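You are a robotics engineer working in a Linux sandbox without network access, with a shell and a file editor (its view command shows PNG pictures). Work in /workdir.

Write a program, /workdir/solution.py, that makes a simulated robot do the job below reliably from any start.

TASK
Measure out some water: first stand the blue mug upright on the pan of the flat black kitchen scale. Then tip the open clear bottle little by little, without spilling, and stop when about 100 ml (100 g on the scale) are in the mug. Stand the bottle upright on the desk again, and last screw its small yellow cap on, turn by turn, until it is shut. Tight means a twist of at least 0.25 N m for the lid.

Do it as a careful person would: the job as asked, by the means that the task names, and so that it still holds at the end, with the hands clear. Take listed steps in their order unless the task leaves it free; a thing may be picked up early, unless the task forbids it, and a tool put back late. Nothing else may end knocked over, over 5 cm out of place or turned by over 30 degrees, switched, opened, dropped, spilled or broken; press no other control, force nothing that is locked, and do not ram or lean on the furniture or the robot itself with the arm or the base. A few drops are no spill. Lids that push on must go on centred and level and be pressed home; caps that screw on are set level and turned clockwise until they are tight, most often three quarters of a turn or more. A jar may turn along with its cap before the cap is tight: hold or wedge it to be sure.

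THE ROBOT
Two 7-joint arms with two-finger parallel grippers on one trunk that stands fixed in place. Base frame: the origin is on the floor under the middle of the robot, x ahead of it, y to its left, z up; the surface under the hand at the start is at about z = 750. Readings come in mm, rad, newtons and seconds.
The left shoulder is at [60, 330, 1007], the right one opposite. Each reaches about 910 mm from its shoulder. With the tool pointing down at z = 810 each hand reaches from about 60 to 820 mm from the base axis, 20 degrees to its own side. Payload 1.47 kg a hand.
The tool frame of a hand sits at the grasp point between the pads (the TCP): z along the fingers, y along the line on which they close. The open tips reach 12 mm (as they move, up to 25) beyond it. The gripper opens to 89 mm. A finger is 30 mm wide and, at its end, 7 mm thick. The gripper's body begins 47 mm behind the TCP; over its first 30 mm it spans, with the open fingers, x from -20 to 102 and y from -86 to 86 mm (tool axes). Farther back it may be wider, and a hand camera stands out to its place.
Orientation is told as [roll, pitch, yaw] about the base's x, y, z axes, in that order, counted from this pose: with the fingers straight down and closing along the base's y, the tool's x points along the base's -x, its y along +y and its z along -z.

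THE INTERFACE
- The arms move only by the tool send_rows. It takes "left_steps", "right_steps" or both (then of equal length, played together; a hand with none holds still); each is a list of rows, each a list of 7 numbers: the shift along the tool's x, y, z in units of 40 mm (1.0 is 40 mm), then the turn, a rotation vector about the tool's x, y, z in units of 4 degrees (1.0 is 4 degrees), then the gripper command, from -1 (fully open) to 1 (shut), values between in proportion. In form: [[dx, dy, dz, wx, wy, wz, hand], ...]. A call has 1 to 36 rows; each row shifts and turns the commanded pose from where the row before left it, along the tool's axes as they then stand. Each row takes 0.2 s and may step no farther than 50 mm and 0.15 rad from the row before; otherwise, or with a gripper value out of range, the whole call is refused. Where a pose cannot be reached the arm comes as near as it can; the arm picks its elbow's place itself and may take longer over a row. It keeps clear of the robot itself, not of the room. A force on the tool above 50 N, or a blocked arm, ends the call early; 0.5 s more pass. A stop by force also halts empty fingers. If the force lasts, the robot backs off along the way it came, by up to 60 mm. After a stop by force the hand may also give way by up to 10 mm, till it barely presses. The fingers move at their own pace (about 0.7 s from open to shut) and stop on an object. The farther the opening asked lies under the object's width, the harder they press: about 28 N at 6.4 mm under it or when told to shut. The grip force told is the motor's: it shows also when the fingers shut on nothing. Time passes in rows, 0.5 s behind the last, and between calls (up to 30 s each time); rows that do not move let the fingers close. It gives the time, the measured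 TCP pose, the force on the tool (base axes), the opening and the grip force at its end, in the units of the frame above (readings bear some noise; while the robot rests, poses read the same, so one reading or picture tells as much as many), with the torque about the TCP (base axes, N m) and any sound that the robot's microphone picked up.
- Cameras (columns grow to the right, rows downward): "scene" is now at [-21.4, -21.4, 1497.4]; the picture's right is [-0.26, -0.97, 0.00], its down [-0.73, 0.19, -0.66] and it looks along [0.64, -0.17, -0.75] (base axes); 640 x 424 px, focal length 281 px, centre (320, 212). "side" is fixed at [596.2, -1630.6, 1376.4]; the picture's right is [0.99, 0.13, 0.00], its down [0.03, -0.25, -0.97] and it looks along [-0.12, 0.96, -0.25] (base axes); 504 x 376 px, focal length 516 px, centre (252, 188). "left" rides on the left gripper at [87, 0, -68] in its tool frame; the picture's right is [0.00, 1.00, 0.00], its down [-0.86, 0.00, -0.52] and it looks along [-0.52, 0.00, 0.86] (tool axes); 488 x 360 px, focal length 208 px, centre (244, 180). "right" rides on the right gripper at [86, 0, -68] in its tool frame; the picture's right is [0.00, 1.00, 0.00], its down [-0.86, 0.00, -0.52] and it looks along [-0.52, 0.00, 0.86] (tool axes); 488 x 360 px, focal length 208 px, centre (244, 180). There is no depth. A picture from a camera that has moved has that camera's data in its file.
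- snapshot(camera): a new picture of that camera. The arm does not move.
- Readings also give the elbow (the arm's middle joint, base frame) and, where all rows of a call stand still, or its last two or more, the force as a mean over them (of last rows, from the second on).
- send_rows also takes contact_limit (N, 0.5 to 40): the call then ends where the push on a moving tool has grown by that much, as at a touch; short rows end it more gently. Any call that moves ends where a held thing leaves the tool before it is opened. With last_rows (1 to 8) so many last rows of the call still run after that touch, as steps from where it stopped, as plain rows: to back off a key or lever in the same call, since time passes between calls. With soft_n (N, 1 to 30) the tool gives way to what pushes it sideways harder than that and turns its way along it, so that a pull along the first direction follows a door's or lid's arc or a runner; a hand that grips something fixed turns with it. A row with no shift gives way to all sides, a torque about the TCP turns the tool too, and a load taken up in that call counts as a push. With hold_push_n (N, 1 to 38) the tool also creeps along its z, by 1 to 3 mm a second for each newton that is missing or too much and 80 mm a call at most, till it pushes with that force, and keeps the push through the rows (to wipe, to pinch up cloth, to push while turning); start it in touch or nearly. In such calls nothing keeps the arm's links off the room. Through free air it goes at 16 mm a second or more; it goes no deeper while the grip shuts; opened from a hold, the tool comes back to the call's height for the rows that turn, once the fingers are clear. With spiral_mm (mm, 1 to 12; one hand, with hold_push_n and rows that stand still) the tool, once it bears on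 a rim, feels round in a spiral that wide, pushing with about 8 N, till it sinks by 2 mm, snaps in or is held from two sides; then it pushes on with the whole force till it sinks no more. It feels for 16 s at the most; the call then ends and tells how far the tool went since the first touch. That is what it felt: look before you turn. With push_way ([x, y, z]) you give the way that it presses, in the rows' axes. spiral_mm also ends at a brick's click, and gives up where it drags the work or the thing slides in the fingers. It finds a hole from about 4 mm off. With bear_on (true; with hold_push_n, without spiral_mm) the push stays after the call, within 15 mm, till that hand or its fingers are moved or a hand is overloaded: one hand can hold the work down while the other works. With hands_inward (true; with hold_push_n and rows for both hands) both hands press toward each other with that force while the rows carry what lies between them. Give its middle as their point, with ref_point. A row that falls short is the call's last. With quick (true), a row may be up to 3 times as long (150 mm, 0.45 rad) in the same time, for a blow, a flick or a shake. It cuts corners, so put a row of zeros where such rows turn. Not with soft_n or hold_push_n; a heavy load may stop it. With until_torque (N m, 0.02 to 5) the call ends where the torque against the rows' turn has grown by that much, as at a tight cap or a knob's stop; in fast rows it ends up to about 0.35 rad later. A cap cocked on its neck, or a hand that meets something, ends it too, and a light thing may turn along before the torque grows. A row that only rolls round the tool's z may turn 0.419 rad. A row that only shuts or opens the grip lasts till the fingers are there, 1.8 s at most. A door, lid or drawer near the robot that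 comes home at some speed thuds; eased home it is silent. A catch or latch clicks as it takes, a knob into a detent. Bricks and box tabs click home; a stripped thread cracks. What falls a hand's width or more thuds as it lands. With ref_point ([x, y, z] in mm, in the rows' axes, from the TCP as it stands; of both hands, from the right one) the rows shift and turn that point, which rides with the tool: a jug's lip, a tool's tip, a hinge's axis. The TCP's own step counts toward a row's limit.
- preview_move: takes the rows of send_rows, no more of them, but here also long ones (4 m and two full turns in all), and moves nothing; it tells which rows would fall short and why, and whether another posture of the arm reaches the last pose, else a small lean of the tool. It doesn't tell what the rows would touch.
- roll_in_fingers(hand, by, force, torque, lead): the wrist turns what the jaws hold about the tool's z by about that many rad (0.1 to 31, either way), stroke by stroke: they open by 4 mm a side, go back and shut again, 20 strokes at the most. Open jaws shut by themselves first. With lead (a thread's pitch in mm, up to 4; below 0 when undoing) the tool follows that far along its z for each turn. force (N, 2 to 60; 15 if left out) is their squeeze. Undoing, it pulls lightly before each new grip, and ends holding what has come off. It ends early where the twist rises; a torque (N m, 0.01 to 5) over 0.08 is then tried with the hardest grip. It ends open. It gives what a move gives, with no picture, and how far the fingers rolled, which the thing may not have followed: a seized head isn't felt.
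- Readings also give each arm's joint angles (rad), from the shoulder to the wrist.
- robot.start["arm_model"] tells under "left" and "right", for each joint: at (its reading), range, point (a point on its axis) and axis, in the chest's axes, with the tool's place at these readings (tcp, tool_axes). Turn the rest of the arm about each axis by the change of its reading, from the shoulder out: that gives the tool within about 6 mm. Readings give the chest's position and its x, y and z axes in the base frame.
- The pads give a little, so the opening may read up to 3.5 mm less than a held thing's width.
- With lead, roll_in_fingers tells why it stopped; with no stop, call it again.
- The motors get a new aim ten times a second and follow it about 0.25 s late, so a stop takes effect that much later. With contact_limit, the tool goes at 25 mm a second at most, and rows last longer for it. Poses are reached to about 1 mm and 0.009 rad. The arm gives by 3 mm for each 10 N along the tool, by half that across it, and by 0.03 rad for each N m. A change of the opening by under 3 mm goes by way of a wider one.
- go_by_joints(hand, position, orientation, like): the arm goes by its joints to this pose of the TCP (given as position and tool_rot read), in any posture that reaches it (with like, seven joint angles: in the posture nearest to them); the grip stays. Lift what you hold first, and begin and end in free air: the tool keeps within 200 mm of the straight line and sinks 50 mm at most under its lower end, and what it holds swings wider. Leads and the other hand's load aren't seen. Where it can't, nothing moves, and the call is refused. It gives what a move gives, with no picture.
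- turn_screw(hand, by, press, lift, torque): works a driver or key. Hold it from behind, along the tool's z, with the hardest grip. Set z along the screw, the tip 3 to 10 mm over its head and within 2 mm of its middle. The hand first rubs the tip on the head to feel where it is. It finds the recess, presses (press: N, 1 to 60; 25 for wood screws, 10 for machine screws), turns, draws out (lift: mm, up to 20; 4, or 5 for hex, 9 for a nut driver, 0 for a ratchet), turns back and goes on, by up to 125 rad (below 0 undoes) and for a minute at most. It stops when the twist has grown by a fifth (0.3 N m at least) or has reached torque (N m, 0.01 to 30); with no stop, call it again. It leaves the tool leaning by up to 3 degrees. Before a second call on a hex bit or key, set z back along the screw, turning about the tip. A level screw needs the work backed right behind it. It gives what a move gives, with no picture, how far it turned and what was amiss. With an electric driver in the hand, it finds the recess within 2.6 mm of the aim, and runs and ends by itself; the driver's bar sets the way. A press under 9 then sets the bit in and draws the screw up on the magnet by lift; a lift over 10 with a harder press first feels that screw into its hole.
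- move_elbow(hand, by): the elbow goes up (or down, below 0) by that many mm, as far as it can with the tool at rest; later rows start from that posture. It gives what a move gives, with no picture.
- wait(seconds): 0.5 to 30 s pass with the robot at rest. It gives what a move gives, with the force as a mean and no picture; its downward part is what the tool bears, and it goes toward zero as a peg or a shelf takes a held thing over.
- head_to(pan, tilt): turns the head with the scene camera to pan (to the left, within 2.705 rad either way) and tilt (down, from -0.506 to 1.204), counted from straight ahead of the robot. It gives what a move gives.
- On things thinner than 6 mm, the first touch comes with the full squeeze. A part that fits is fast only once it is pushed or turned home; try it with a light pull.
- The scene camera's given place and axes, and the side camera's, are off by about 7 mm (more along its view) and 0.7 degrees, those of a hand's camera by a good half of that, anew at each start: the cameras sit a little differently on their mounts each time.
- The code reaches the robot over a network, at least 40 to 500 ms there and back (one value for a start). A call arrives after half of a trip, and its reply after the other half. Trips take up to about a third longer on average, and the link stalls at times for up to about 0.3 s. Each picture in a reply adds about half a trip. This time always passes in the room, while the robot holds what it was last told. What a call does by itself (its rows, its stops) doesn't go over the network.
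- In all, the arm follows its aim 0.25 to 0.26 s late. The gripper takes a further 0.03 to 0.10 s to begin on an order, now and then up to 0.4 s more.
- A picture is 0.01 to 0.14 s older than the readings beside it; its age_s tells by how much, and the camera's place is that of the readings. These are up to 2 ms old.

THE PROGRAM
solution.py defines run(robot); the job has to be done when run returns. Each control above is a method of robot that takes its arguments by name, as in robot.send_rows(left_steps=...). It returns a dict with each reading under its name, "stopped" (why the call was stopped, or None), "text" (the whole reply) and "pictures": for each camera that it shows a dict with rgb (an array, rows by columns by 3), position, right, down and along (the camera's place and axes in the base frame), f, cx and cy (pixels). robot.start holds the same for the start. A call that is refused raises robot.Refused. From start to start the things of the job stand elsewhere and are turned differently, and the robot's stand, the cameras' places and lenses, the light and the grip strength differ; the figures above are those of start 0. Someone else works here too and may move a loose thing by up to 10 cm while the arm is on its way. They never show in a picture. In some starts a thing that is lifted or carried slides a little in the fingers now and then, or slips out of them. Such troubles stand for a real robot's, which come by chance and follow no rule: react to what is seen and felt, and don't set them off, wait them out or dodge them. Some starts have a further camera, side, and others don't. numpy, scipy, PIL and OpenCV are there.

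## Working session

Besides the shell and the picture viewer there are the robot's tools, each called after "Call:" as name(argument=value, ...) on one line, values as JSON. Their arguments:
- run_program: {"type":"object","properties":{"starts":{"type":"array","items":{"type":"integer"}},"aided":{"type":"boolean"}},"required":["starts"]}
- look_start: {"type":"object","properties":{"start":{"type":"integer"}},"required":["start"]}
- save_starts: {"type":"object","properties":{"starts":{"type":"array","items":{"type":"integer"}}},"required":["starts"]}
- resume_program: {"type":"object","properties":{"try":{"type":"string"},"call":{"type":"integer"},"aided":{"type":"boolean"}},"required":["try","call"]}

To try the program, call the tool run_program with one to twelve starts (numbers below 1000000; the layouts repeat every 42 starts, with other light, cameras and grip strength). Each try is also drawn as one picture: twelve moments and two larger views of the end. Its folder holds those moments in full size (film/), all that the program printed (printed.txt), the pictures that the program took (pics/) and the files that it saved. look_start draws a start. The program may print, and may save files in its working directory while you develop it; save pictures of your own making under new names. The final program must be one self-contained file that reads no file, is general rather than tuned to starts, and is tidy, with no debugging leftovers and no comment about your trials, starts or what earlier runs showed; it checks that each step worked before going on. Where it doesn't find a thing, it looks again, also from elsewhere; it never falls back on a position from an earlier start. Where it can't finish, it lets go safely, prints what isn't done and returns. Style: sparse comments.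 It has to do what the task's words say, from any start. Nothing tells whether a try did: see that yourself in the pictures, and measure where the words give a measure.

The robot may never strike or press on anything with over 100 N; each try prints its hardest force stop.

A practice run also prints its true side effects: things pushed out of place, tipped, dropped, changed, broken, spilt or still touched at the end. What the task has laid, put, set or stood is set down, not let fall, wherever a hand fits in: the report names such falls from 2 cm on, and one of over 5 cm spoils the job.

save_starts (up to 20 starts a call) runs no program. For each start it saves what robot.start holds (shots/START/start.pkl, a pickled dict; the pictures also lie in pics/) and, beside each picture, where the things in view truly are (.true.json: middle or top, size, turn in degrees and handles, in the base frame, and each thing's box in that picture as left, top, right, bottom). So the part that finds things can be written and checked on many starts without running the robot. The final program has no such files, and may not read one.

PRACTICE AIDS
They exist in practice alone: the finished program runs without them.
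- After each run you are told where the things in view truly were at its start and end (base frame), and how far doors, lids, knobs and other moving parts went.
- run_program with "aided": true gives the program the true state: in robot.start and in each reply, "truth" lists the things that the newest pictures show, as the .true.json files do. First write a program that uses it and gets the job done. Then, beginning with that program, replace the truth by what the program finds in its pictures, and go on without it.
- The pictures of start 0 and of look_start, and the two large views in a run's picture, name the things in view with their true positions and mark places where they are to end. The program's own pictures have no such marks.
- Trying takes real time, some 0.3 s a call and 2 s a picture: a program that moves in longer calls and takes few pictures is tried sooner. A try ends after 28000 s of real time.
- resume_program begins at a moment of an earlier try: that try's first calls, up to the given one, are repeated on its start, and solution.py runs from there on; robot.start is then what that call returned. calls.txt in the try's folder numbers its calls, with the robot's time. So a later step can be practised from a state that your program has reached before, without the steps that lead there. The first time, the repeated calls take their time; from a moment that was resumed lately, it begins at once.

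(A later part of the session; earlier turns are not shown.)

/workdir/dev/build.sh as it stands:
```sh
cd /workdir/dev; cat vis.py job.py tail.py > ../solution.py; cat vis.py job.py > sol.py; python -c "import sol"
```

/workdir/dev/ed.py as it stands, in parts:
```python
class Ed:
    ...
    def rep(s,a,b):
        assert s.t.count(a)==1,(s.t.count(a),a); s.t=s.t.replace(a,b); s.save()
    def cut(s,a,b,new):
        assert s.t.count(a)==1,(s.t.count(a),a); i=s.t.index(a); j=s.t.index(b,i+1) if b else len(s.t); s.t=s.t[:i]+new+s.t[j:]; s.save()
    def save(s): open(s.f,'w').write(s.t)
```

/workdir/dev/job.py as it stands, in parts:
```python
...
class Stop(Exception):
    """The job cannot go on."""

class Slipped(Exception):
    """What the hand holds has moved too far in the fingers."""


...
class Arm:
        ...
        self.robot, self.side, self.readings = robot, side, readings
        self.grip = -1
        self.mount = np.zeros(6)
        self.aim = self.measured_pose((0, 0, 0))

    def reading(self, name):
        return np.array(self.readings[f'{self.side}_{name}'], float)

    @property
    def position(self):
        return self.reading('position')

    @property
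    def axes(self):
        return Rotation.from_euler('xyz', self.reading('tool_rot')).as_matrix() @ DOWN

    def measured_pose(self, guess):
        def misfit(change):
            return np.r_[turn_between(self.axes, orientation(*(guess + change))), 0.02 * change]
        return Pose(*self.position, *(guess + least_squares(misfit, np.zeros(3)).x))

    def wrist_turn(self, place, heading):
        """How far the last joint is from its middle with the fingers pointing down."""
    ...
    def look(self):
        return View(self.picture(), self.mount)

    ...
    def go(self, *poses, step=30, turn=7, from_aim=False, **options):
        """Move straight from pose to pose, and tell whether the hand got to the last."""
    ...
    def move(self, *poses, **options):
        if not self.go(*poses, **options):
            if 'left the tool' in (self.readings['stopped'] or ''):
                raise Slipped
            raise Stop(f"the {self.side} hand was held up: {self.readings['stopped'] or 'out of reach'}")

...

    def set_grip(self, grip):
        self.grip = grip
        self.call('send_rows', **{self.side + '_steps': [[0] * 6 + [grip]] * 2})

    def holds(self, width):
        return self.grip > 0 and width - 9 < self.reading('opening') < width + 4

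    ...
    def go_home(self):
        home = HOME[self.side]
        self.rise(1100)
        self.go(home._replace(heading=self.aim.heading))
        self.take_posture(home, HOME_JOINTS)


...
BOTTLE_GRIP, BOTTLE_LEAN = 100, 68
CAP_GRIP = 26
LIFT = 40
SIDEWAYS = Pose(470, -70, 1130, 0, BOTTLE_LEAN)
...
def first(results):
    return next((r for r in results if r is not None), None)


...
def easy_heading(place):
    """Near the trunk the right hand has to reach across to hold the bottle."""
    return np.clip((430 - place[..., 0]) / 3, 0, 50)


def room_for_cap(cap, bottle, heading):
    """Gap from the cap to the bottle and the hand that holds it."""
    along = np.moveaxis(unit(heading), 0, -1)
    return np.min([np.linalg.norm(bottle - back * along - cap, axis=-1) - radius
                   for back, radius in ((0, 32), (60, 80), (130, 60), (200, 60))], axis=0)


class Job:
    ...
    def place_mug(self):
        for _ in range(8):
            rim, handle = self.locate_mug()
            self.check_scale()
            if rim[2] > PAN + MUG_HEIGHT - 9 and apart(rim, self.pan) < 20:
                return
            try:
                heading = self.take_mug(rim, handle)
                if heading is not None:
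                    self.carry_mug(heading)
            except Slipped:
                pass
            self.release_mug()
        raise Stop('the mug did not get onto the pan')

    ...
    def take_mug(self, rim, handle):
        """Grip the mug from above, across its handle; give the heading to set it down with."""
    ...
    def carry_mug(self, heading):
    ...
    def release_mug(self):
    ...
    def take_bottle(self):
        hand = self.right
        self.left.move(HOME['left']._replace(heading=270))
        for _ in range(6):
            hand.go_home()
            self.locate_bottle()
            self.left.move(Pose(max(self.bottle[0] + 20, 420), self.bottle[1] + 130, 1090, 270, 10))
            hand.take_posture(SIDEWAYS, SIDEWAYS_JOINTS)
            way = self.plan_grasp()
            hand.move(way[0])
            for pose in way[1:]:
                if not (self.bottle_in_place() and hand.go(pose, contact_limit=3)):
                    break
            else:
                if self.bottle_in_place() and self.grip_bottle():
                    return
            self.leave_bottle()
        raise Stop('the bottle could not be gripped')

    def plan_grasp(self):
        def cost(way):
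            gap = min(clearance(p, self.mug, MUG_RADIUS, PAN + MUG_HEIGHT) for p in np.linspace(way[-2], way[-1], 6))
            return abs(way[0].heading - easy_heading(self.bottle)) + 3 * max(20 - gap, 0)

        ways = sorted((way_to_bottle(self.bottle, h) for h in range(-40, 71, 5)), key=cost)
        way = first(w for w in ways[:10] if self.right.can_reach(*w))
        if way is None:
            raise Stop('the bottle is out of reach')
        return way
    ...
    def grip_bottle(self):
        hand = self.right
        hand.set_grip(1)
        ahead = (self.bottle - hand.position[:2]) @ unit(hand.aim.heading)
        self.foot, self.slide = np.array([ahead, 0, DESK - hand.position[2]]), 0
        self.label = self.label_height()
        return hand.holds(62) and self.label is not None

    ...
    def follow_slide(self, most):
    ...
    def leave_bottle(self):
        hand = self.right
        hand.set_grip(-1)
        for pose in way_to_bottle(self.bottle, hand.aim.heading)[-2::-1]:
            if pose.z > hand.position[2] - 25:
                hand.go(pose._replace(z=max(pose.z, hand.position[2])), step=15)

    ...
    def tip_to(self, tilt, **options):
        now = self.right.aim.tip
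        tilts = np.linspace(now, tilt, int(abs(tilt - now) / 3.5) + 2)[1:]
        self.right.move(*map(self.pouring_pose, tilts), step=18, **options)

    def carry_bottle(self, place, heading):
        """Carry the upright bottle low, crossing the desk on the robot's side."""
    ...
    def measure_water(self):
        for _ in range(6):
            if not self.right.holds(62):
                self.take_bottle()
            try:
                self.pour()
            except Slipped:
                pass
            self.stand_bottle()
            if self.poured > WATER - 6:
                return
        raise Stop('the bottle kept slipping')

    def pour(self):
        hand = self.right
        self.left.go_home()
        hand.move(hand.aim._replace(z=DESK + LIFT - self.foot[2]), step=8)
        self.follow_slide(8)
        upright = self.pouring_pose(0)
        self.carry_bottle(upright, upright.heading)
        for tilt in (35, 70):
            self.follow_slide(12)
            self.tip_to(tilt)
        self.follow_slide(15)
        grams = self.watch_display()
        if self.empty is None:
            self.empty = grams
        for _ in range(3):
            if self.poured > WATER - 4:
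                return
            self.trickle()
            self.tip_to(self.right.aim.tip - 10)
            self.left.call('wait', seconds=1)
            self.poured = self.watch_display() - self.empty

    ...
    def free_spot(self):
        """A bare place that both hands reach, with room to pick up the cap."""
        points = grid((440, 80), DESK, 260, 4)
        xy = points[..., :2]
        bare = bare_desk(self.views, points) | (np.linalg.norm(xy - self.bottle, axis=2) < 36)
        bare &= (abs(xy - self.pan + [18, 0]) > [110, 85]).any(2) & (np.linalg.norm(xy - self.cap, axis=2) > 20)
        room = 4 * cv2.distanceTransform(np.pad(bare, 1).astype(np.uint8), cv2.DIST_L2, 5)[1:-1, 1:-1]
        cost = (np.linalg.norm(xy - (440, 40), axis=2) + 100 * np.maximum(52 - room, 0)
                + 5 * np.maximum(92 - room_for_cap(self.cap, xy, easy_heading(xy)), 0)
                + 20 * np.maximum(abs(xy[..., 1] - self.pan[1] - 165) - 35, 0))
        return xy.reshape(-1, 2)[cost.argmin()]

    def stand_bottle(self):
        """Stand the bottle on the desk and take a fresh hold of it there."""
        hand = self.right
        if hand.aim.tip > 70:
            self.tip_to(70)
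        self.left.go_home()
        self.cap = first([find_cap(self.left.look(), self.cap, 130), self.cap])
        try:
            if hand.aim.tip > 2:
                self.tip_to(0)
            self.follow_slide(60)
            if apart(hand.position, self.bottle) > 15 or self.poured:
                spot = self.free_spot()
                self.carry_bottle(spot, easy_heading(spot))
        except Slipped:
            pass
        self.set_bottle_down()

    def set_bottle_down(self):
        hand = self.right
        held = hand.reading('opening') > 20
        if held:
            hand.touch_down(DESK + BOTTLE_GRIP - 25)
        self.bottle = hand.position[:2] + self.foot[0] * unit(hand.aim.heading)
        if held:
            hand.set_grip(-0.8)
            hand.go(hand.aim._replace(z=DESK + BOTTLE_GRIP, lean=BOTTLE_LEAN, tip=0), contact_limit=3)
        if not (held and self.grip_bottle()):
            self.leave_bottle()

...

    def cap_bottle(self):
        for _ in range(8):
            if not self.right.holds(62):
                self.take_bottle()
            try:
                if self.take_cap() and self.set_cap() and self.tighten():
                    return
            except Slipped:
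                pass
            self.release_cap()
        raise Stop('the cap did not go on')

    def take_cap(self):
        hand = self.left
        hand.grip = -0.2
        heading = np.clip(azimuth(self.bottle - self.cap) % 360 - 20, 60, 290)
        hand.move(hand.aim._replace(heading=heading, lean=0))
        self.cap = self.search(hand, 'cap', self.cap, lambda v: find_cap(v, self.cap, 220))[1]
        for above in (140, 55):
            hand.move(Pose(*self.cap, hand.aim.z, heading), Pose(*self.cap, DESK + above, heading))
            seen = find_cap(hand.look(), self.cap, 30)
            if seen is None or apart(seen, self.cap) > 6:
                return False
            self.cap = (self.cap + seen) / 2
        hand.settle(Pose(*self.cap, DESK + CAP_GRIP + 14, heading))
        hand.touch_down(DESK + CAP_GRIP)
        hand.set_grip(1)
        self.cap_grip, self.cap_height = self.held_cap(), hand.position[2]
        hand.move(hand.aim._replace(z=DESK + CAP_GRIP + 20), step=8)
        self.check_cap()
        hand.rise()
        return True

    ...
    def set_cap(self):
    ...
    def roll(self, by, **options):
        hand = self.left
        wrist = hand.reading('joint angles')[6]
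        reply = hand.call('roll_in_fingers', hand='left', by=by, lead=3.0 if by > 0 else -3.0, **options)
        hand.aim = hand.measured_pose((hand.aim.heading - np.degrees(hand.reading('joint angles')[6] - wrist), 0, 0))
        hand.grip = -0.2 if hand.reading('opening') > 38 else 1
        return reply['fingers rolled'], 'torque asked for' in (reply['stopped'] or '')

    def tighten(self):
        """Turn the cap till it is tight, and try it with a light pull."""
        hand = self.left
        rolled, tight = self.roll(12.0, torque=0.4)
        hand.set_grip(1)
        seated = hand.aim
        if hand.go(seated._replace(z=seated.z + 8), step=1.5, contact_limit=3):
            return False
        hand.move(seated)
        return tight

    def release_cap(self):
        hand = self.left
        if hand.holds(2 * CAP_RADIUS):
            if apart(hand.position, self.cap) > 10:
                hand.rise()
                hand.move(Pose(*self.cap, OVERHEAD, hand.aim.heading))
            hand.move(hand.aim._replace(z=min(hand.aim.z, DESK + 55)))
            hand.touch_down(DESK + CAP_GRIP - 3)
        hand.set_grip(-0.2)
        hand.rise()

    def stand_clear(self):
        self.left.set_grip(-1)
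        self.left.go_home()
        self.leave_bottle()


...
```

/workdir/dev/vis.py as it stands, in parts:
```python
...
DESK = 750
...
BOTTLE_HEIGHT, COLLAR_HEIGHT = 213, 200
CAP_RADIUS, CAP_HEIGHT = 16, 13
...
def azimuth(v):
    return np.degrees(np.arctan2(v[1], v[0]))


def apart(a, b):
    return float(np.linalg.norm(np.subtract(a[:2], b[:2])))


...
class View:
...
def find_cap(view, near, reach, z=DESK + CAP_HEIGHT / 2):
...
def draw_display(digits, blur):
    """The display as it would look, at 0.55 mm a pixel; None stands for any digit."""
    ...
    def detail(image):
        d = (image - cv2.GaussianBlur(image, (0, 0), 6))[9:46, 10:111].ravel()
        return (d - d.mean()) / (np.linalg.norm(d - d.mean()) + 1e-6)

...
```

```bash
cd /workdir && cat dev/vis.py && cat dev/tail.py && cat dev/ed.py && cat dev/dig.py
```

```text
"""Weigh 100 g of water from the bottle into the mug, then stand the bottle and cap it.

Lengths are in mm and angles in degrees, in the base frame unless told otherwise.
"""
import itertools
from collections import namedtuple

import cv2
import numpy as np
from scipy.optimize import least_squares
from scipy.spatial.transform import Rotation

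DESK = 750
PAN = DESK + 18
MUG_RADIUS, MUG_HEIGHT = 39, 95
BOTTLE_HEIGHT, COLLAR_HEIGHT = 213, 200
CAP_RADIUS, CAP_HEIGHT = 16, 13

# The display's type: ten columns a digit, then the unit.
FONT = np.array([[' .+*#'.index(c) / 4 for c in row.ljust(111)] for row in """\
  +###*.     *##.     +###*.   .####*.       *#*   ***####+   .*##*.  +########  .*###*+    +*##*
 +######   .####.    *######. .###*###.     *###   #######*  .######. +########  *##**##+  *######
 ##+  ##+  #*+##+   .##+ .##* *#*  .##+    .####   ##+       *#*..##*       *#* .##.  *#* .##+ .##+
.##.  *#*  +  ##.   .+*   *## .+.   ##*    *#+##  .##.      .##.           .##. +##   *## +##   *#*   *###+*#*
+##   +##    .##.         *#*      .##+   +#+.##  .##++++   .##  +.        *#+  .##.  *#* +##   +##  *##**###*
+##   +##.    ##.        +##.    *###+   .#* .##  .#######. +##*###*      +##    +##*##*  +##.  *##. ##*  .##*
+##   +##.    ##+       *##+     ###*.   *#. .##  .##*++### +###++##*     ##+    .*####+  .###+*###..##+   ##*
+##   +##    .##.      *##+      ..*##+ +#+  .##   ..   +##.+##.  +##    +##    .##+ .*#*  +####*##.+##.   *#*
+##   +##    .##.     *##.          *## ##***###*+      .##++##   +##.   ##*    *##   +##.   .. +## +##.   *#*
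.##.  *#*     ##.    *##.     *#+   *## #########*.++   +##..##.  +##   .##+    *#*   +##. ..   *#* .##+   ##*
 *#*..##+  ...##+.. .##*..... ###..+##*      .##  +##+ .###  *#* .*#*   +##.    +##.  *## .##+.+##+  ###..*##*
 .#####*  .########.+########..#######.      .##   *######.  .######.   +##      ###*###+  *#####*   .####*##*
  .+**+    ..++++++ .++++++++  .*###*.       .++    +*##+.    .+##+.    +*+       +*##*.    +*#*+     .+++ *#*
                                                                                                     ...   ##+
                                                                                                     *##..+##.
                                                                                                     .*#####+
                                                                                                       .++.
""".splitlines()], np.float32)


def unit(angle):
    return np.array([np.cos(np.radians(angle)), np.sin(np.radians(angle))])


def azimuth(v):
    return np.degrees(np.arctan2(v[1], v[0]))


def apart(a, b):
    return float(np.linalg.norm(np.subtract(a[:2], b[:2])))


# ---------------------------------------------------------------- seeing

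class View:
    """A hand camera's picture; mount is the correction (shift, turn) of its given place."""

    def __init__(self, picture, mount=np.zeros(6)):
        axes = np.array([picture[k] for k in ('right', 'down', 'along')]).T
        self.rgb = np.asarray(picture['rgb'], np.float32)
        self.eye = np.asarray(picture['position']) + axes @ mount[:3]
        self.axes = axes @ Rotation.from_rotvec(mount[3:], degrees=True).as_matrix()
        self.f = picture['f']
        self.centre = np.array([picture['cx'], picture['cy']]) - 0.5

    def pixels(self, points):
        q = (points - self.eye) @ self.axes
        uv = q[..., :2] / np.maximum(q[..., 2:], 1) * self.f + self.centre
        return np.where(q[..., 2:] > 1, uv, -9).astype(np.float32)

    def on_plane(self, pixel, point, normal=(0, 0, 1)):
        ray = self.axes @ np.r_[(pixel - self.centre) / self.f, 1]
        return self.eye + ray * np.dot(point - self.eye, normal) / np.dot(ray, normal)

    def sample(self, image, points, border=cv2.BORDER_CONSTANT):
        return cv2.remap(image, self.pixels(points), None, cv2.INTER_LINEAR, borderMode=border)

    def shows(self, points):
        return self.sample(unobstructed(self.rgb.shape), points) > 0


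def unobstructed(shape):
    """Mask of the part of a hand camera's picture that the open fingers leave free."""
    v, u = np.indices(shape[:2]) / np.reshape(shape[:2], (2, 1, 1))
    u = abs(u - 0.5)
    return ((v < 0.6) | (v < 0.9) & (u < 0.14) | (v < 0.75) & (u > 0.33)).astype(np.uint8)


def grid(centre, z, half, step=1.0):
    s = np.arange(-half, half + step / 2, step)
    x, y = np.meshgrid(centre[0] + s, centre[1] + s)
    return np.dstack([x, y, np.full_like(x, z)])


def band(inner, outer, half, step=1.0):
    r = np.linalg.norm(grid((0, 0), 0, half, step), axis=2)
    k = np.clip((outer - r) / step + 0.5, 0, 1) - np.clip((inner - r) / step + 0.5, 0, 1)
    return (k / k.sum()).astype(np.float32)


def weigh(image, kernel):
    return cv2.filter2D(np.float32(image), -1, np.float32(kernel), borderType=cv2.BORDER_CONSTANT)


def peak(score, points):
    i, j = np.unravel_index(np.argmax(score), score.shape)
    near = np.s_[max(i - 2, 0):i + 3, max(j - 2, 0):j + 3]
    weight = np.maximum(score[near] - np.median(score[near]), 0) + 1e-9
    return float(score[i, j]), np.tensordot(weight, points[near], 2) / weight.sum()


def yellowness(rgb):
    r, g, b = np.moveaxis(rgb, -1, 0)
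    return np.maximum(np.minimum(r, g) - b - 0.7 * abs(r - g), 0) / (r + 40)


def blueness(rgb):
    r, g, b = np.moveaxis(rgb, -1, 0)
    return np.clip((b - np.maximum(r, g) - 0.08 * b) / 12 - 1, 0, 1)


def calibrate(pictures):
    """The camera's mount error, from the rays to features that several pictures share."""
    sift = cv2.SIFT_create(900, contrastThreshold=0.015)
    features = []
    for picture in pictures:
        grey = cv2.cvtColor(np.asarray(picture['rgb'], np.uint8), cv2.COLOR_RGB2GRAY)
        features.append(sift.detectAndCompute(grey, unobstructed(grey.shape)))
    pairs = []
    for (i, (ka, da)), (j, (kb, db)) in itertools.combinations(enumerate(features), 2):
        pairs += [(i, j, *ka[m.queryIdx].pt, *kb[m.trainIdx].pt)
                  for m, n in cv2.BFMatcher().knnMatch(da, db, k=2) if m.distance < 0.78 * n.distance]
    pairs = np.reshape(pairs, (-1, 6))
    views = [View(p) for p in pictures]
    eyes, axes = np.array([v.eye for v in views]), np.array([v.axes for v in views])

    def rays(mount, index, uv):
        index = index.astype(int)
        d = np.c_[(uv - 0.25 - views[0].centre) / views[0].f, np.ones(len(uv))]
        d = Rotation.from_rotvec(mount[3:], degrees=True).apply(d / np.linalg.norm(d, axis=1)[:, None])
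        return eyes[index] + axes[index] @ mount[:3], np.einsum('nij,nj->ni', axes[index], d)

    def miss(mount, pairs):
        (a, da), (b, db) = rays(mount, pairs[:, 0], pairs[:, 2:4]), rays(mount, pairs[:, 1], pairs[:, 4:])
        na, nb = np.cross(b - a, da), np.cross(b - a, db)
        return views[0].f * (na * db).sum(1) / np.sqrt((na ** 2 + nb ** 2).sum(1))

    mount, spread = np.zeros(6), np.array([5, 5, 5, 0.5, 0.5, 0.5])
    for limit in (6, 2, 0.8):
        good = pairs[abs(miss(mount, pairs)) < limit]
        mount = least_squares(lambda m: np.r_[miss(m, good), 0.1 * m / spread], mount,
                              loss='cauchy', f_scale=limit / 4, x_scale=spread).x
    calibrate.n=len(good),len(pairs)
    return mount if len(good) >= 80 else None


def collar_score(view, points, step):
    """How much each point looks like the middle of the yellow collar on the bottle's neck."""
    yellow = np.minimum(view.sample(yellowness(view.rgb), points), 0.3)
    ring = band(14.2, 16.2, 26, step)
    side = azimuth(np.moveaxis(grid((0, 0), 0, 26, step), 2, 0)) % 360 // 90
    quarters = [weigh(yellow, 4 * ring * (side == k)) for k in range(4)]
    around = weigh(yellow, band(-9, 8, 26, step) + band(21, 25, 26, step) / 2)
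    return np.mean(np.sqrt(np.maximum(quarters, 0)), 0) ** 2 - around


def find_collar(views, near, reach):
    step = 1.0 if reach > 60 else 0.5
    points = grid(near, DESK + COLLAR_HEIGHT, reach + 26, step)
    seen = [v.shows(points) for v in views]
    score = sum(s * collar_score(v, points, step) for v, s in zip(views, seen))
    score, at = peak(score / np.maximum(sum(seen), len(views) / 2 + 0.5), points)
    find_collar.s=score
    return at[:2] if score > 0.035 else None


def find_held_collar(view, near, axes):
    """The collar of a bottle with these axes, sought in the plane midway between the jaws."""
    points = near + grid((0, 0), 0, 30)[..., :2] @ axes[:, ::2].T
    yellow = np.sqrt(np.minimum(yellowness(view.rgb), 0.3))
    ring = [view.sample(yellow, points + 15 * axes[:, :2] @ unit(a)) for a in range(0, 360, 10)]
    score, at = peak(np.mean(ring, 0), points)
    find_held_collar.s=score
    return at if score > 0.2 else None


def find_label(view, foot, axes):
    """Height of the label's green lower border on a bottle with this foot and these axes."""
    facing = azimuth((view.eye - foot) @ axes)
    angle, height = np.meshgrid(facing + np.arange(-36, 37, 3), np.arange(100.0))
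    points = foot + np.dstack([*(32 * unit(angle)), height]) @ axes.T
    r, g, b = np.moveaxis(view.sample(view.rgb, points), -1, 0)
    green = np.percentile(np.minimum(g - r, 2 * (g - b) + 10) / (g + 30), 35, axis=1)
    find_label.s=green
    return int(np.argmax(green > 0.6 * green.max())) if green.max() > 0.1 else None


def find_cap(view, near, reach, z=DESK + CAP_HEIGHT / 2):
    step = 2.0 if reach > 60 else 0.5
    points = grid(near, z, reach + 32, step)
    yellow = np.minimum(view.sample(yellowness(view.rgb), points), 0.3)
    score, at = peak(weigh(yellow, band(-1, 16, 32, step) - band(22, 30, 32, step)), points)
    find_cap.s=score
    if score < 0.17:
        return None
    points = grid(at, z, 26, 0.5)
    yellow = view.sample(yellowness(view.rgb), points)
    return points[yellow > 0.5 * np.median(yellow[32:-32, 32:-32])].mean(0)[:2]


def find_display(view, near, reach):
    """Middle of the scale's display, pale on black, and the way from there to the pan."""
    points = grid(near, PAN, reach + 50, 1.5)
    rgb = view.sample(view.rgb, points)
    pale = np.where(view.shows(points), rgb[..., 1] - 1.5 * np.maximum(rgb[..., 0] - rgb[..., 1], 0), 0)
    bright = np.where(view.shows(points), rgb.max(2), 120).astype(np.float32)
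    offsets = grid((0, 0), 0, 45, 1.5)[..., :2]
    found = []
    for turn in range(-30, 31, 6):
        out = np.maximum(abs(offsets @ unit(turn)) - 12, abs(offsets @ unit(turn + 90)) - 30)
        inner, outer = [np.clip(2.5 - abs(out - d), 0, 1).astype(np.float32) for d in (-2.5, 3.5)]
        score = weigh(pale, inner / inner.sum()) - weigh(bright, outer / outer.sum())
        found.append((*peak(score, points), turn))
    score, at, turn = max(found, key=lambda f: f[0])
    find_display.s=score
    return (at[:2], turn) if score > 30 else None


def find_blue(views, near, reach):
    """Rough place of the mug."""
    points = grid(near, DESK + MUG_HEIGHT / 2, reach, 4)
    blue = sum(v.sample(blueness(v.rgb), points) for v in views)
    blue /= np.maximum(sum(v.shows(points) for v in views), len(views) / 2 + 0.5)
    score, at = peak(weigh(blue, band(-9, 45, 48, 4)), points)
    find_blue.s=score
    return at[:2] if score > 0.08 else None


def find_rim(view, near, reach, heights, least=0.5):
    """Middle of the mug's white rim, at whichever of the heights fits best."""
    white = np.log(np.minimum(view.rgb[..., 0], view.rgb[..., 2]) + 25)
    inward = -grid((0, 0), 0, 42) / MUG_RADIUS * band(37.7, 40, 42)[..., None]
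    found = []
    for z in heights:
        points = grid(near, z, reach + 42)
        dy, dx = np.gradient(cv2.GaussianBlur(view.sample(white, points, cv2.BORDER_REPLICATE), (0, 0), 0.9))
        size = np.hypot(dx, dy) + 0.03
        score = weigh(dx / size, inward[..., 0]) + weigh(dy / size, inward[..., 1])
        found.append(peak(score[42:-42, 42:-42], points[42:-42, 42:-42]))
    score, at = max(found, key=lambda f: f[0])
    find_rim.s=score
    return at if score > least else None


def find_handle(view, rim):
    """Azimuth of the mug's handle, seen from above."""
    angles = np.arange(360.0)
    arc = [(50, 14), (58, 14), (64, 18), (69, 26), (72, 38)]
    points = np.array([np.c_[rim[:2] + out * unit(angles).T, np.full(360, rim[2] - down)] for out, down in arc])
    blue = view.sample(blueness(view.rgb), points).mean(0)
    offset = abs((angles[:, None] - angles + 180) % 360 - 180)
    score = (np.maximum(8 - offset, 0) / 64 - (abs(offset - 16) < 5) / 18) @ blue
    find_handle.s=score.max()
    return angles[score.argmax()] if score.max() > 0.3 else None


def bare_desk(views, points):
    """Which points some picture shows in the desk's orange."""
    r, g, b = np.moveaxis([v.sample(v.rgb, points) for v in views], -1, 0)
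    return ((r > 120) & (r - g > 35) & (g - b > 15)).any(0)


def draw_display(digits, blur):
    """The display as it would look, at 0.55 mm a pixel; None stands for any digit."""
    glyphs = np.hsplit(FONT[:, :100], 10)
    ink = np.hstack([np.mean(glyphs, 0) if d is None else glyphs[d] for d in digits]
                    + [0 * FONT[:, :5], FONT[:, 100:]])
    size = min(2.12, 93 / ink.shape[1])
    place = np.array([[size, 0, 60 - size * (ink.shape[1] - 1) / 2], [0, size, 28 - size * 7.85]])
    face = np.zeros((57, 121), np.float32)
    face[7:50, 6:115] = 1
    return cv2.GaussianBlur(face - cv2.warpAffine(ink, place, (121, 57)), (0, 0), blur)


def read_display(view, middle, turn):
    """The number of grams shown, or None."""
    down, right = 0.55 * np.mgrid[-38:39, -70:71][..., None]
    points = np.r_[middle, PAN] - down * np.r_[unit(turn), 0] - right * np.r_[unit(turn + 90), 0]
    patch = view.sample(view.rgb[..., 1], points)
    fit, digits = max(match_digits(patch, count) for count in (1, 2, 3))
    read_display.s=fit
    return int(''.join(map(str, digits))) if fit > 0.9 else None


def match_digits(patch, count):
    def detail(image):
        d = (image - cv2.GaussianBlur(image, (0, 0), 6))[9:46, 10:111].ravel()
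        return (d - d.mean()) / (np.linalg.norm(d - d.mean()) + 1e-6)

    digits, blur = [None] * count, 1.8
    x, y = cv2.minMaxLoc(cv2.matchTemplate(patch, draw_display(digits, blur), cv2.TM_CCOEFF_NORMED))[3]
    warp = np.float32([[1, 0, x], [0, 1, y]])
    for _ in range(2):
        try:
            warp = cv2.findTransformECC(draw_display(digits, blur), patch, warp, cv2.MOTION_AFFINE,
                                        (cv2.TERM_CRITERIA_COUNT, 12, 0), None, 3)[1]
        except cv2.error:
            return 0, []
        seen = detail(cv2.warpAffine(patch, warp, (121, 57), flags=cv2.INTER_LINEAR | cv2.WARP_INVERSE_MAP))
        for i in range(count):
            digits[i] = max(range(10), key=lambda d: seen @ detail(draw_display(digits[:i] + [d] + digits[i + 1:], blur)))
        fit, blur = max((seen @ detail(draw_display(digits, b)), b) for b in (0.8, 1.3, 1.8, 2.4, 3.0))
    return fit, digits


def find_scale(view, near, reach):
    display = find_display(view, near, reach)
    return display if display and read_display(view, *display) is not None else None


# ---- development logging
import pickle as _pk, traceback as _tb, sys as _sys
np.set_printoptions(suppress=True, precision=1, linewidth=200)
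_L=open('log.txt','w'); _D={'n':0,'views':[]}
def _p(*a): print(*a,file=_L,flush=True)
def _f(x):
    if isinstance(x,(tuple,list)): return '('+','.join(_f(y) for y in x)+')'
    if isinstance(x,(float,np.floating)): return '%.2f'%x
    return str(x)
def _wrap(name):
    f=globals()[name]
    def g(*a,**k):
        r=f(*a,**k); s=getattr(g,'s',getattr(g,'n',''))
        if name=='find_label': s=s.max()
        _p('     =',name,_f(r),_f(s)); return r
    globals()[name]=g
for _n in [n for n in list(globals()) if n.startswith('find_') and n!='find_scale']+['read_display','calibrate']: _wrap(_n)
def _who():
    f=_sys._getframe(2); o=[]
    while f:
        if isinstance(f.f_locals.get('self'),Job): o.append(f.f_code.co_name)
        f=f.f_back
    return '<'.join(o[:2])
class _R:
    def __init__(s,r): s.r=r; s.start=r.start; s.Refused=r.Refused
    def __getattr__(s,n):
        def f(**k):
            _D['n']+=1
            try: r=getattr(s.r,n)(**k)
            except s.Refused as e: _p(_D['n'],n,'REFUSED',e); raise
            h=k.get('hand') or k.get('camera') or ('right' if 'right_steps' in k else 'left')
            if n=='snapshot':
                _p(_D['n'],'snap',h,_who(),*[(t['name'],t['centre'],t['tilt']) for t in r.get('truth',[]) if t['name'] in('mug','lid','water bottle')])
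            elif n=='preview_move': _p(_D['n'],'preview',r['text'][:130])
            else: _p(_D['n'],_who(),'' if n=='send_rows' else n,h[0],r['clock'],r[h+'_position'],np.degrees(r[h+'_tool_rot']),'F',r.get(h+'_mean force',r[h+'_ft_force']),'o',r[h+'_opening'],'q',np.array(r[h+'_joint angles']),*[l[:130] for l in r['text'].split('\n') if not l.startswith(('left_','right_','left joints','right joints','chest','head','clock'))])
            return r
        return f
_run=run
def run(robot):
    try: _run(_R(robot))
    except Exception: _tb.print_exc(file=_sys.stdout)
class Ed:
    def __init__(s,f): s.f=f; s.t=open(f).read()
    def rep(s,a,b):
        assert s.t.count(a)==1,(s.t.count(a),a); s.t=s.t.replace(a,b); s.save()
    def cut(s,a,b,new):
        assert s.t.count(a)==1,(s.t.count(a),a); i=s.t.index(a); j=s.t.index(b,i+1) if b else len(s.t); s.t=s.t[:i]+new+s.t[j:]; s.save()
    def save(s): open(s.f,'w').write(s.t)
import sys,re,glob,collections
for d in sorted(sum([glob.glob(f'/workdir/runs/{a}') for a in sys.argv[1:]],[])):
    L=open(d+'/log.txt').read().split('\n'); print('==',d.split('/')[-1]); who='';S=collections.defaultdict(list); g=[];lab=[];rim=[];ev=[];z=0;cap=[]
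    for l in L:
        l=re.sub(r'\[ +','[',re.sub(' +',' ',l))
        if l.startswith(' ='):
            w=l.split(); n=w[1]
            if n=='calibrate': S['cal'].append(float(w[-1].strip('()').split(',')[0])); continue
            if w[2]=='None':
                if not who.startswith(('survey','check_scale')): ev.append(f'{call}:{n[5:]}=None({w[-1]})')
            elif not who.startswith('survey'): S[n[5:]+('H' if who.startswith('held') else 'P' if who.startswith('trick') else '')].append(float(w[-1]))
            if n=='read_display' and who.startswith(('trickle','watch')): g.append(w[2])
            if n=='find_label': lab.append(w[2])
            if n=='find_rim' and who.startswith('held') and w[2]!='None': rim.append(round(float(re.search(r'\[(.*?)\]',l)[1].split()[2])-z))
            continue
        w=l.split()
        if not w: continue
        call=w[0]
        if w[1]=='snap': who=w[3]; continue
        if w[1]=='preview':
            if 'short' in l: ev.append('pv')
            continue
        if 'REFUSED' in l: ev.append(l[:110]); continue
        z=float(re.search(r'\[(.*?)\]',l)[1].split(',')[2]); tail=l.split(']',4)[-1].strip(); f=w[1].split('<')[0]
        if 'as much as was asked' in tail: ev.append(f'{call}:{f}@{z}')
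        elif 'rolled' in tail: ev.append(f'{call}:roll{tail.split()[2]}{"T" if "asked" in tail else tail[30:]}@{z}')
        elif tail: ev.append(f'{call}:{f}@{z} <{tail[:100]}>')
    g=[x for i,x in enumerate(g) if i==0 or x!=g[i-1]]
    print(' g',*g); print(' rim',*rim,'| label',*lab,'| min',*[f'{k}={min(v):g}' for k,v in S.items()]); print(' ',*ev)
```

```bash
cd /workdir/dev && cp job.py job_v15.py && cp vis.py vis_v15.py && cat > e.py <<'EOF'
from ed import Ed
v=Ed('vis.py')
v.rep("return at if score > 0.2 else None","return at if score > 0.14 else None")
v.rep("import itertools\nfrom collections import namedtuple\n","import itertools\nfrom collections import namedtuple\nfrom contextlib import suppress\n")
v.rep("BOTTLE_HEIGHT, COLLAR_HEIGHT = 213, 200","BOTTLE_WIDTH, BOTTLE_HEIGHT, COLLAR_HEIGHT = 62, 213, 200")
v.rep("return at[:2] if score > 0.035 else None","return at[:2] if score > (0.045 if len(views) == 1 and reach > 60 else 0.035) else None")
v.rep("""        for i in range(count):
            digits[i] = max(range(10), key=lambda d: seen @ detail(draw_display(digits[:i] + [d] + digits[i + 1:], blur)))
""","""        for i in range(count):
            digits = max((digits[:i] + [d] + digits[i + 1:] for d in range(10)),
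                         key=lambda guess: seen @ detail(draw_display(guess, blur)))
""")
j=Ed('job.py')
j.t=j.t.replace('holds(62)','holds(BOTTLE_WIDTH)'); j.save()
j.rep("""    def set_grip(self, grip):
""","""    def pulls_free(self):
        return self.go(self.aim._replace(z=self.aim.z + 8), step=1.5, contact_limit=3)

    def set_grip(self, grip):
""")
j.rep("""        if self.empty is None:
            self.empty = grams
""","""        if grams < 50:
            raise Stop('the scale does not bear the mug')
        self.empty = self.empty or grams
        self.poured = grams - self.empty
""")
j.rep("""        cost = (np.linalg.norm(xy - (440, 40), axis=2) + 100 * np.maximum(52 - room, 0)
                + 5 * np.maximum(92 - room_for_cap(self.cap, xy, easy_heading(xy)), 0)
""","""        crowding = CAP_ROOM - room_for_cap(self.cap, xy, easy_heading(xy))
        cost = (np.linalg.norm(xy - (440, 40), axis=2) + 100 * np.maximum(52 - room, 0)
                + 5 * np.maximum(crowding + 17, 0) + 50 * np.maximum(crowding + 6, 0)
""")
j.rep("CAP_GRIP = 26\n","CAP_GRIP, CAP_ROOM = 26, 75\n")
j.cut("        if hand.aim.tip > 70:\n","    def set_bottle_down","""        with suppress(Slipped):
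            if hand.aim.tip > 70:
                self.tip_to(70)
            self.left.go_home()
            self.cap = first([find_cap(self.left.look(), self.cap, 130), self.cap])
            if hand.aim.tip > 2:
                self.tip_to(0)
            self.follow_slide(60)
        if hand.holds(BOTTLE_WIDTH) and (apart(hand.position, self.bottle) > 15 or self.poured):
            spot = self.free_spot()
            with suppress(Slipped):
                self.carry_bottle(spot, easy_heading(spot))
        self.set_bottle_down()

""")
j.rep("""            try:
                heading = self.take_mug(rim, handle)
                if heading is not None:
                    self.carry_mug(heading)
            except Slipped:
                pass
""","""            with suppress(Slipped):
                heading = self.take_mug(rim, handle)
                if heading is not None:
                    self.carry_mug(heading)
""")
j.rep("""            try:
                self.pour()
            except Slipped:
                pass
""","""            with suppress(Slipped):
                self.pour()
""")
j.rep("""            try:
                if self.take_cap() and self.set_cap() and self.tighten():
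                    return
            except Slipped:
                pass
""","""            with suppress(Slipped):
                if self.take_cap() and self.set_cap() and self.tighten():
                    return
""")
j.rep("""        for above in (140, 55):
""","""        if room_for_cap(self.cap, self.bottle, self.right.aim.heading) < CAP_ROOM:
            self.stand_bottle()
            return False
        heading = self.cap_heading
        for above in (140, 55):
""")
j.rep("""        heading = np.clip(azimuth(self.bottle - self.cap) % 360 - 20, 60, 290)
        hand.move(hand.aim._replace(heading=heading, lean=0))
""","""        hand.move(hand.aim._replace(heading=self.cap_heading, lean=0))
""")
j.rep("""    def cap_bottle(self):
""","""    @property
    def cap_heading(self):
        \"\"\"The left hand's heading that keeps its camera away from the bottle.\"\"\"
        return np.clip(azimuth(self.bottle - self.cap) % 360 - 20, 60, 290)

    def cap_bottle(self):
""")
j.cut("    def tighten(self):","            if apart(hand.position, self.cap) > 10","""    def tighten(self):
        \"\"\"Turn the cap till it is tight, and try it with a light pull; one that binds early is cocked.\"\"\"
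        hand, turned = self.left, 0
        for _ in range(3):
            rolled, tight = self.roll(12.0, torque=0.4)
            turned += rolled
            if tight and turned < 2:
                self.roll(-turned - 1.5)
                turned, tight = 0, False
            hand.set_grip(1)
            seated = hand.aim
            if hand.pulls_free():
                return False
            hand.move(seated)
            if tight:
                return True
        raise Stop('the cap did not get tight')

    def release_cap(self):
        hand = self.left
        if hand.holds(2 * CAP_RADIUS) and hand.pulls_free():
""")
j.cut("def run(robot):",None,"""def run(robot):
    job = Job(robot)
    steps = [('finding the things', job.survey), ('standing the mug on the scale', job.place_mug),
             ('pouring 100 g and standing the bottle', job.measure_water),
             ('screwing the cap on', job.cap_bottle), ('taking the hands away', job.stand_clear)]
    troubles = Stop, robot.Refused
    for i, (_, step) in enumerate(steps):
        try:
            step()
        except troubles as reason:
            print(f'Stopped: {reason}. Not done: ' + '; '.join(name for name, _ in steps[i:]))
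            for let_go in (job.release_cap, job.empty_right_hand):
                with suppress(*troubles):
                    let_go()
            return
    print(f'Done: {job.poured} g of water are in the mug and the bottle is shut.')
""")
j.rep("""        self.leave_bottle()


def run""","""        self.leave_bottle()

    def empty_right_hand(self):
        if self.right.holds(BOTTLE_WIDTH):
            if self.right.position[2] > DESK + BOTTLE_GRIP + 5:
                self.stand_bottle()
            self.stand_clear()
        else:
            self.release_mug()


def run""")
j.rep('''class Slipped(Exception):
    """What the hand holds has moved too far in the fingers."""
''','''class Slipped(Stop):
    def __str__(self):
        return 'a thing slipped in the fingers'
''')
EOF
python e.py && sh build.sh && python - <<'EOF'
import json,glob
T=[]
for s in range(42):
    for f in glob.glob(f'/workdir/shots/{s}/pics/*scene*.true.json'):
        d=json.load(open(f)); 
        d=d if isinstance(d,list) else d.get('things',d)
        T.append({t['name']:t for t in d})
import numpy as np
for n in ('mug','lid','water bottle'):
    c=np.array([t[n]['centre'] for t in T if n in t]); print(n,len(c),c.min(0),c.max(0),max(t[n].get('tilt',0) for t in T if n in t))
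EOF
```

```text
mug 42 [ 349. -398.  797.] [ 587. -173.  797.] 0
lid 38 [400. 150. 756.] [500. 250. 756.] 0
water bottle 42 [312.  16. 856.] [588. 229. 856.] 0
```

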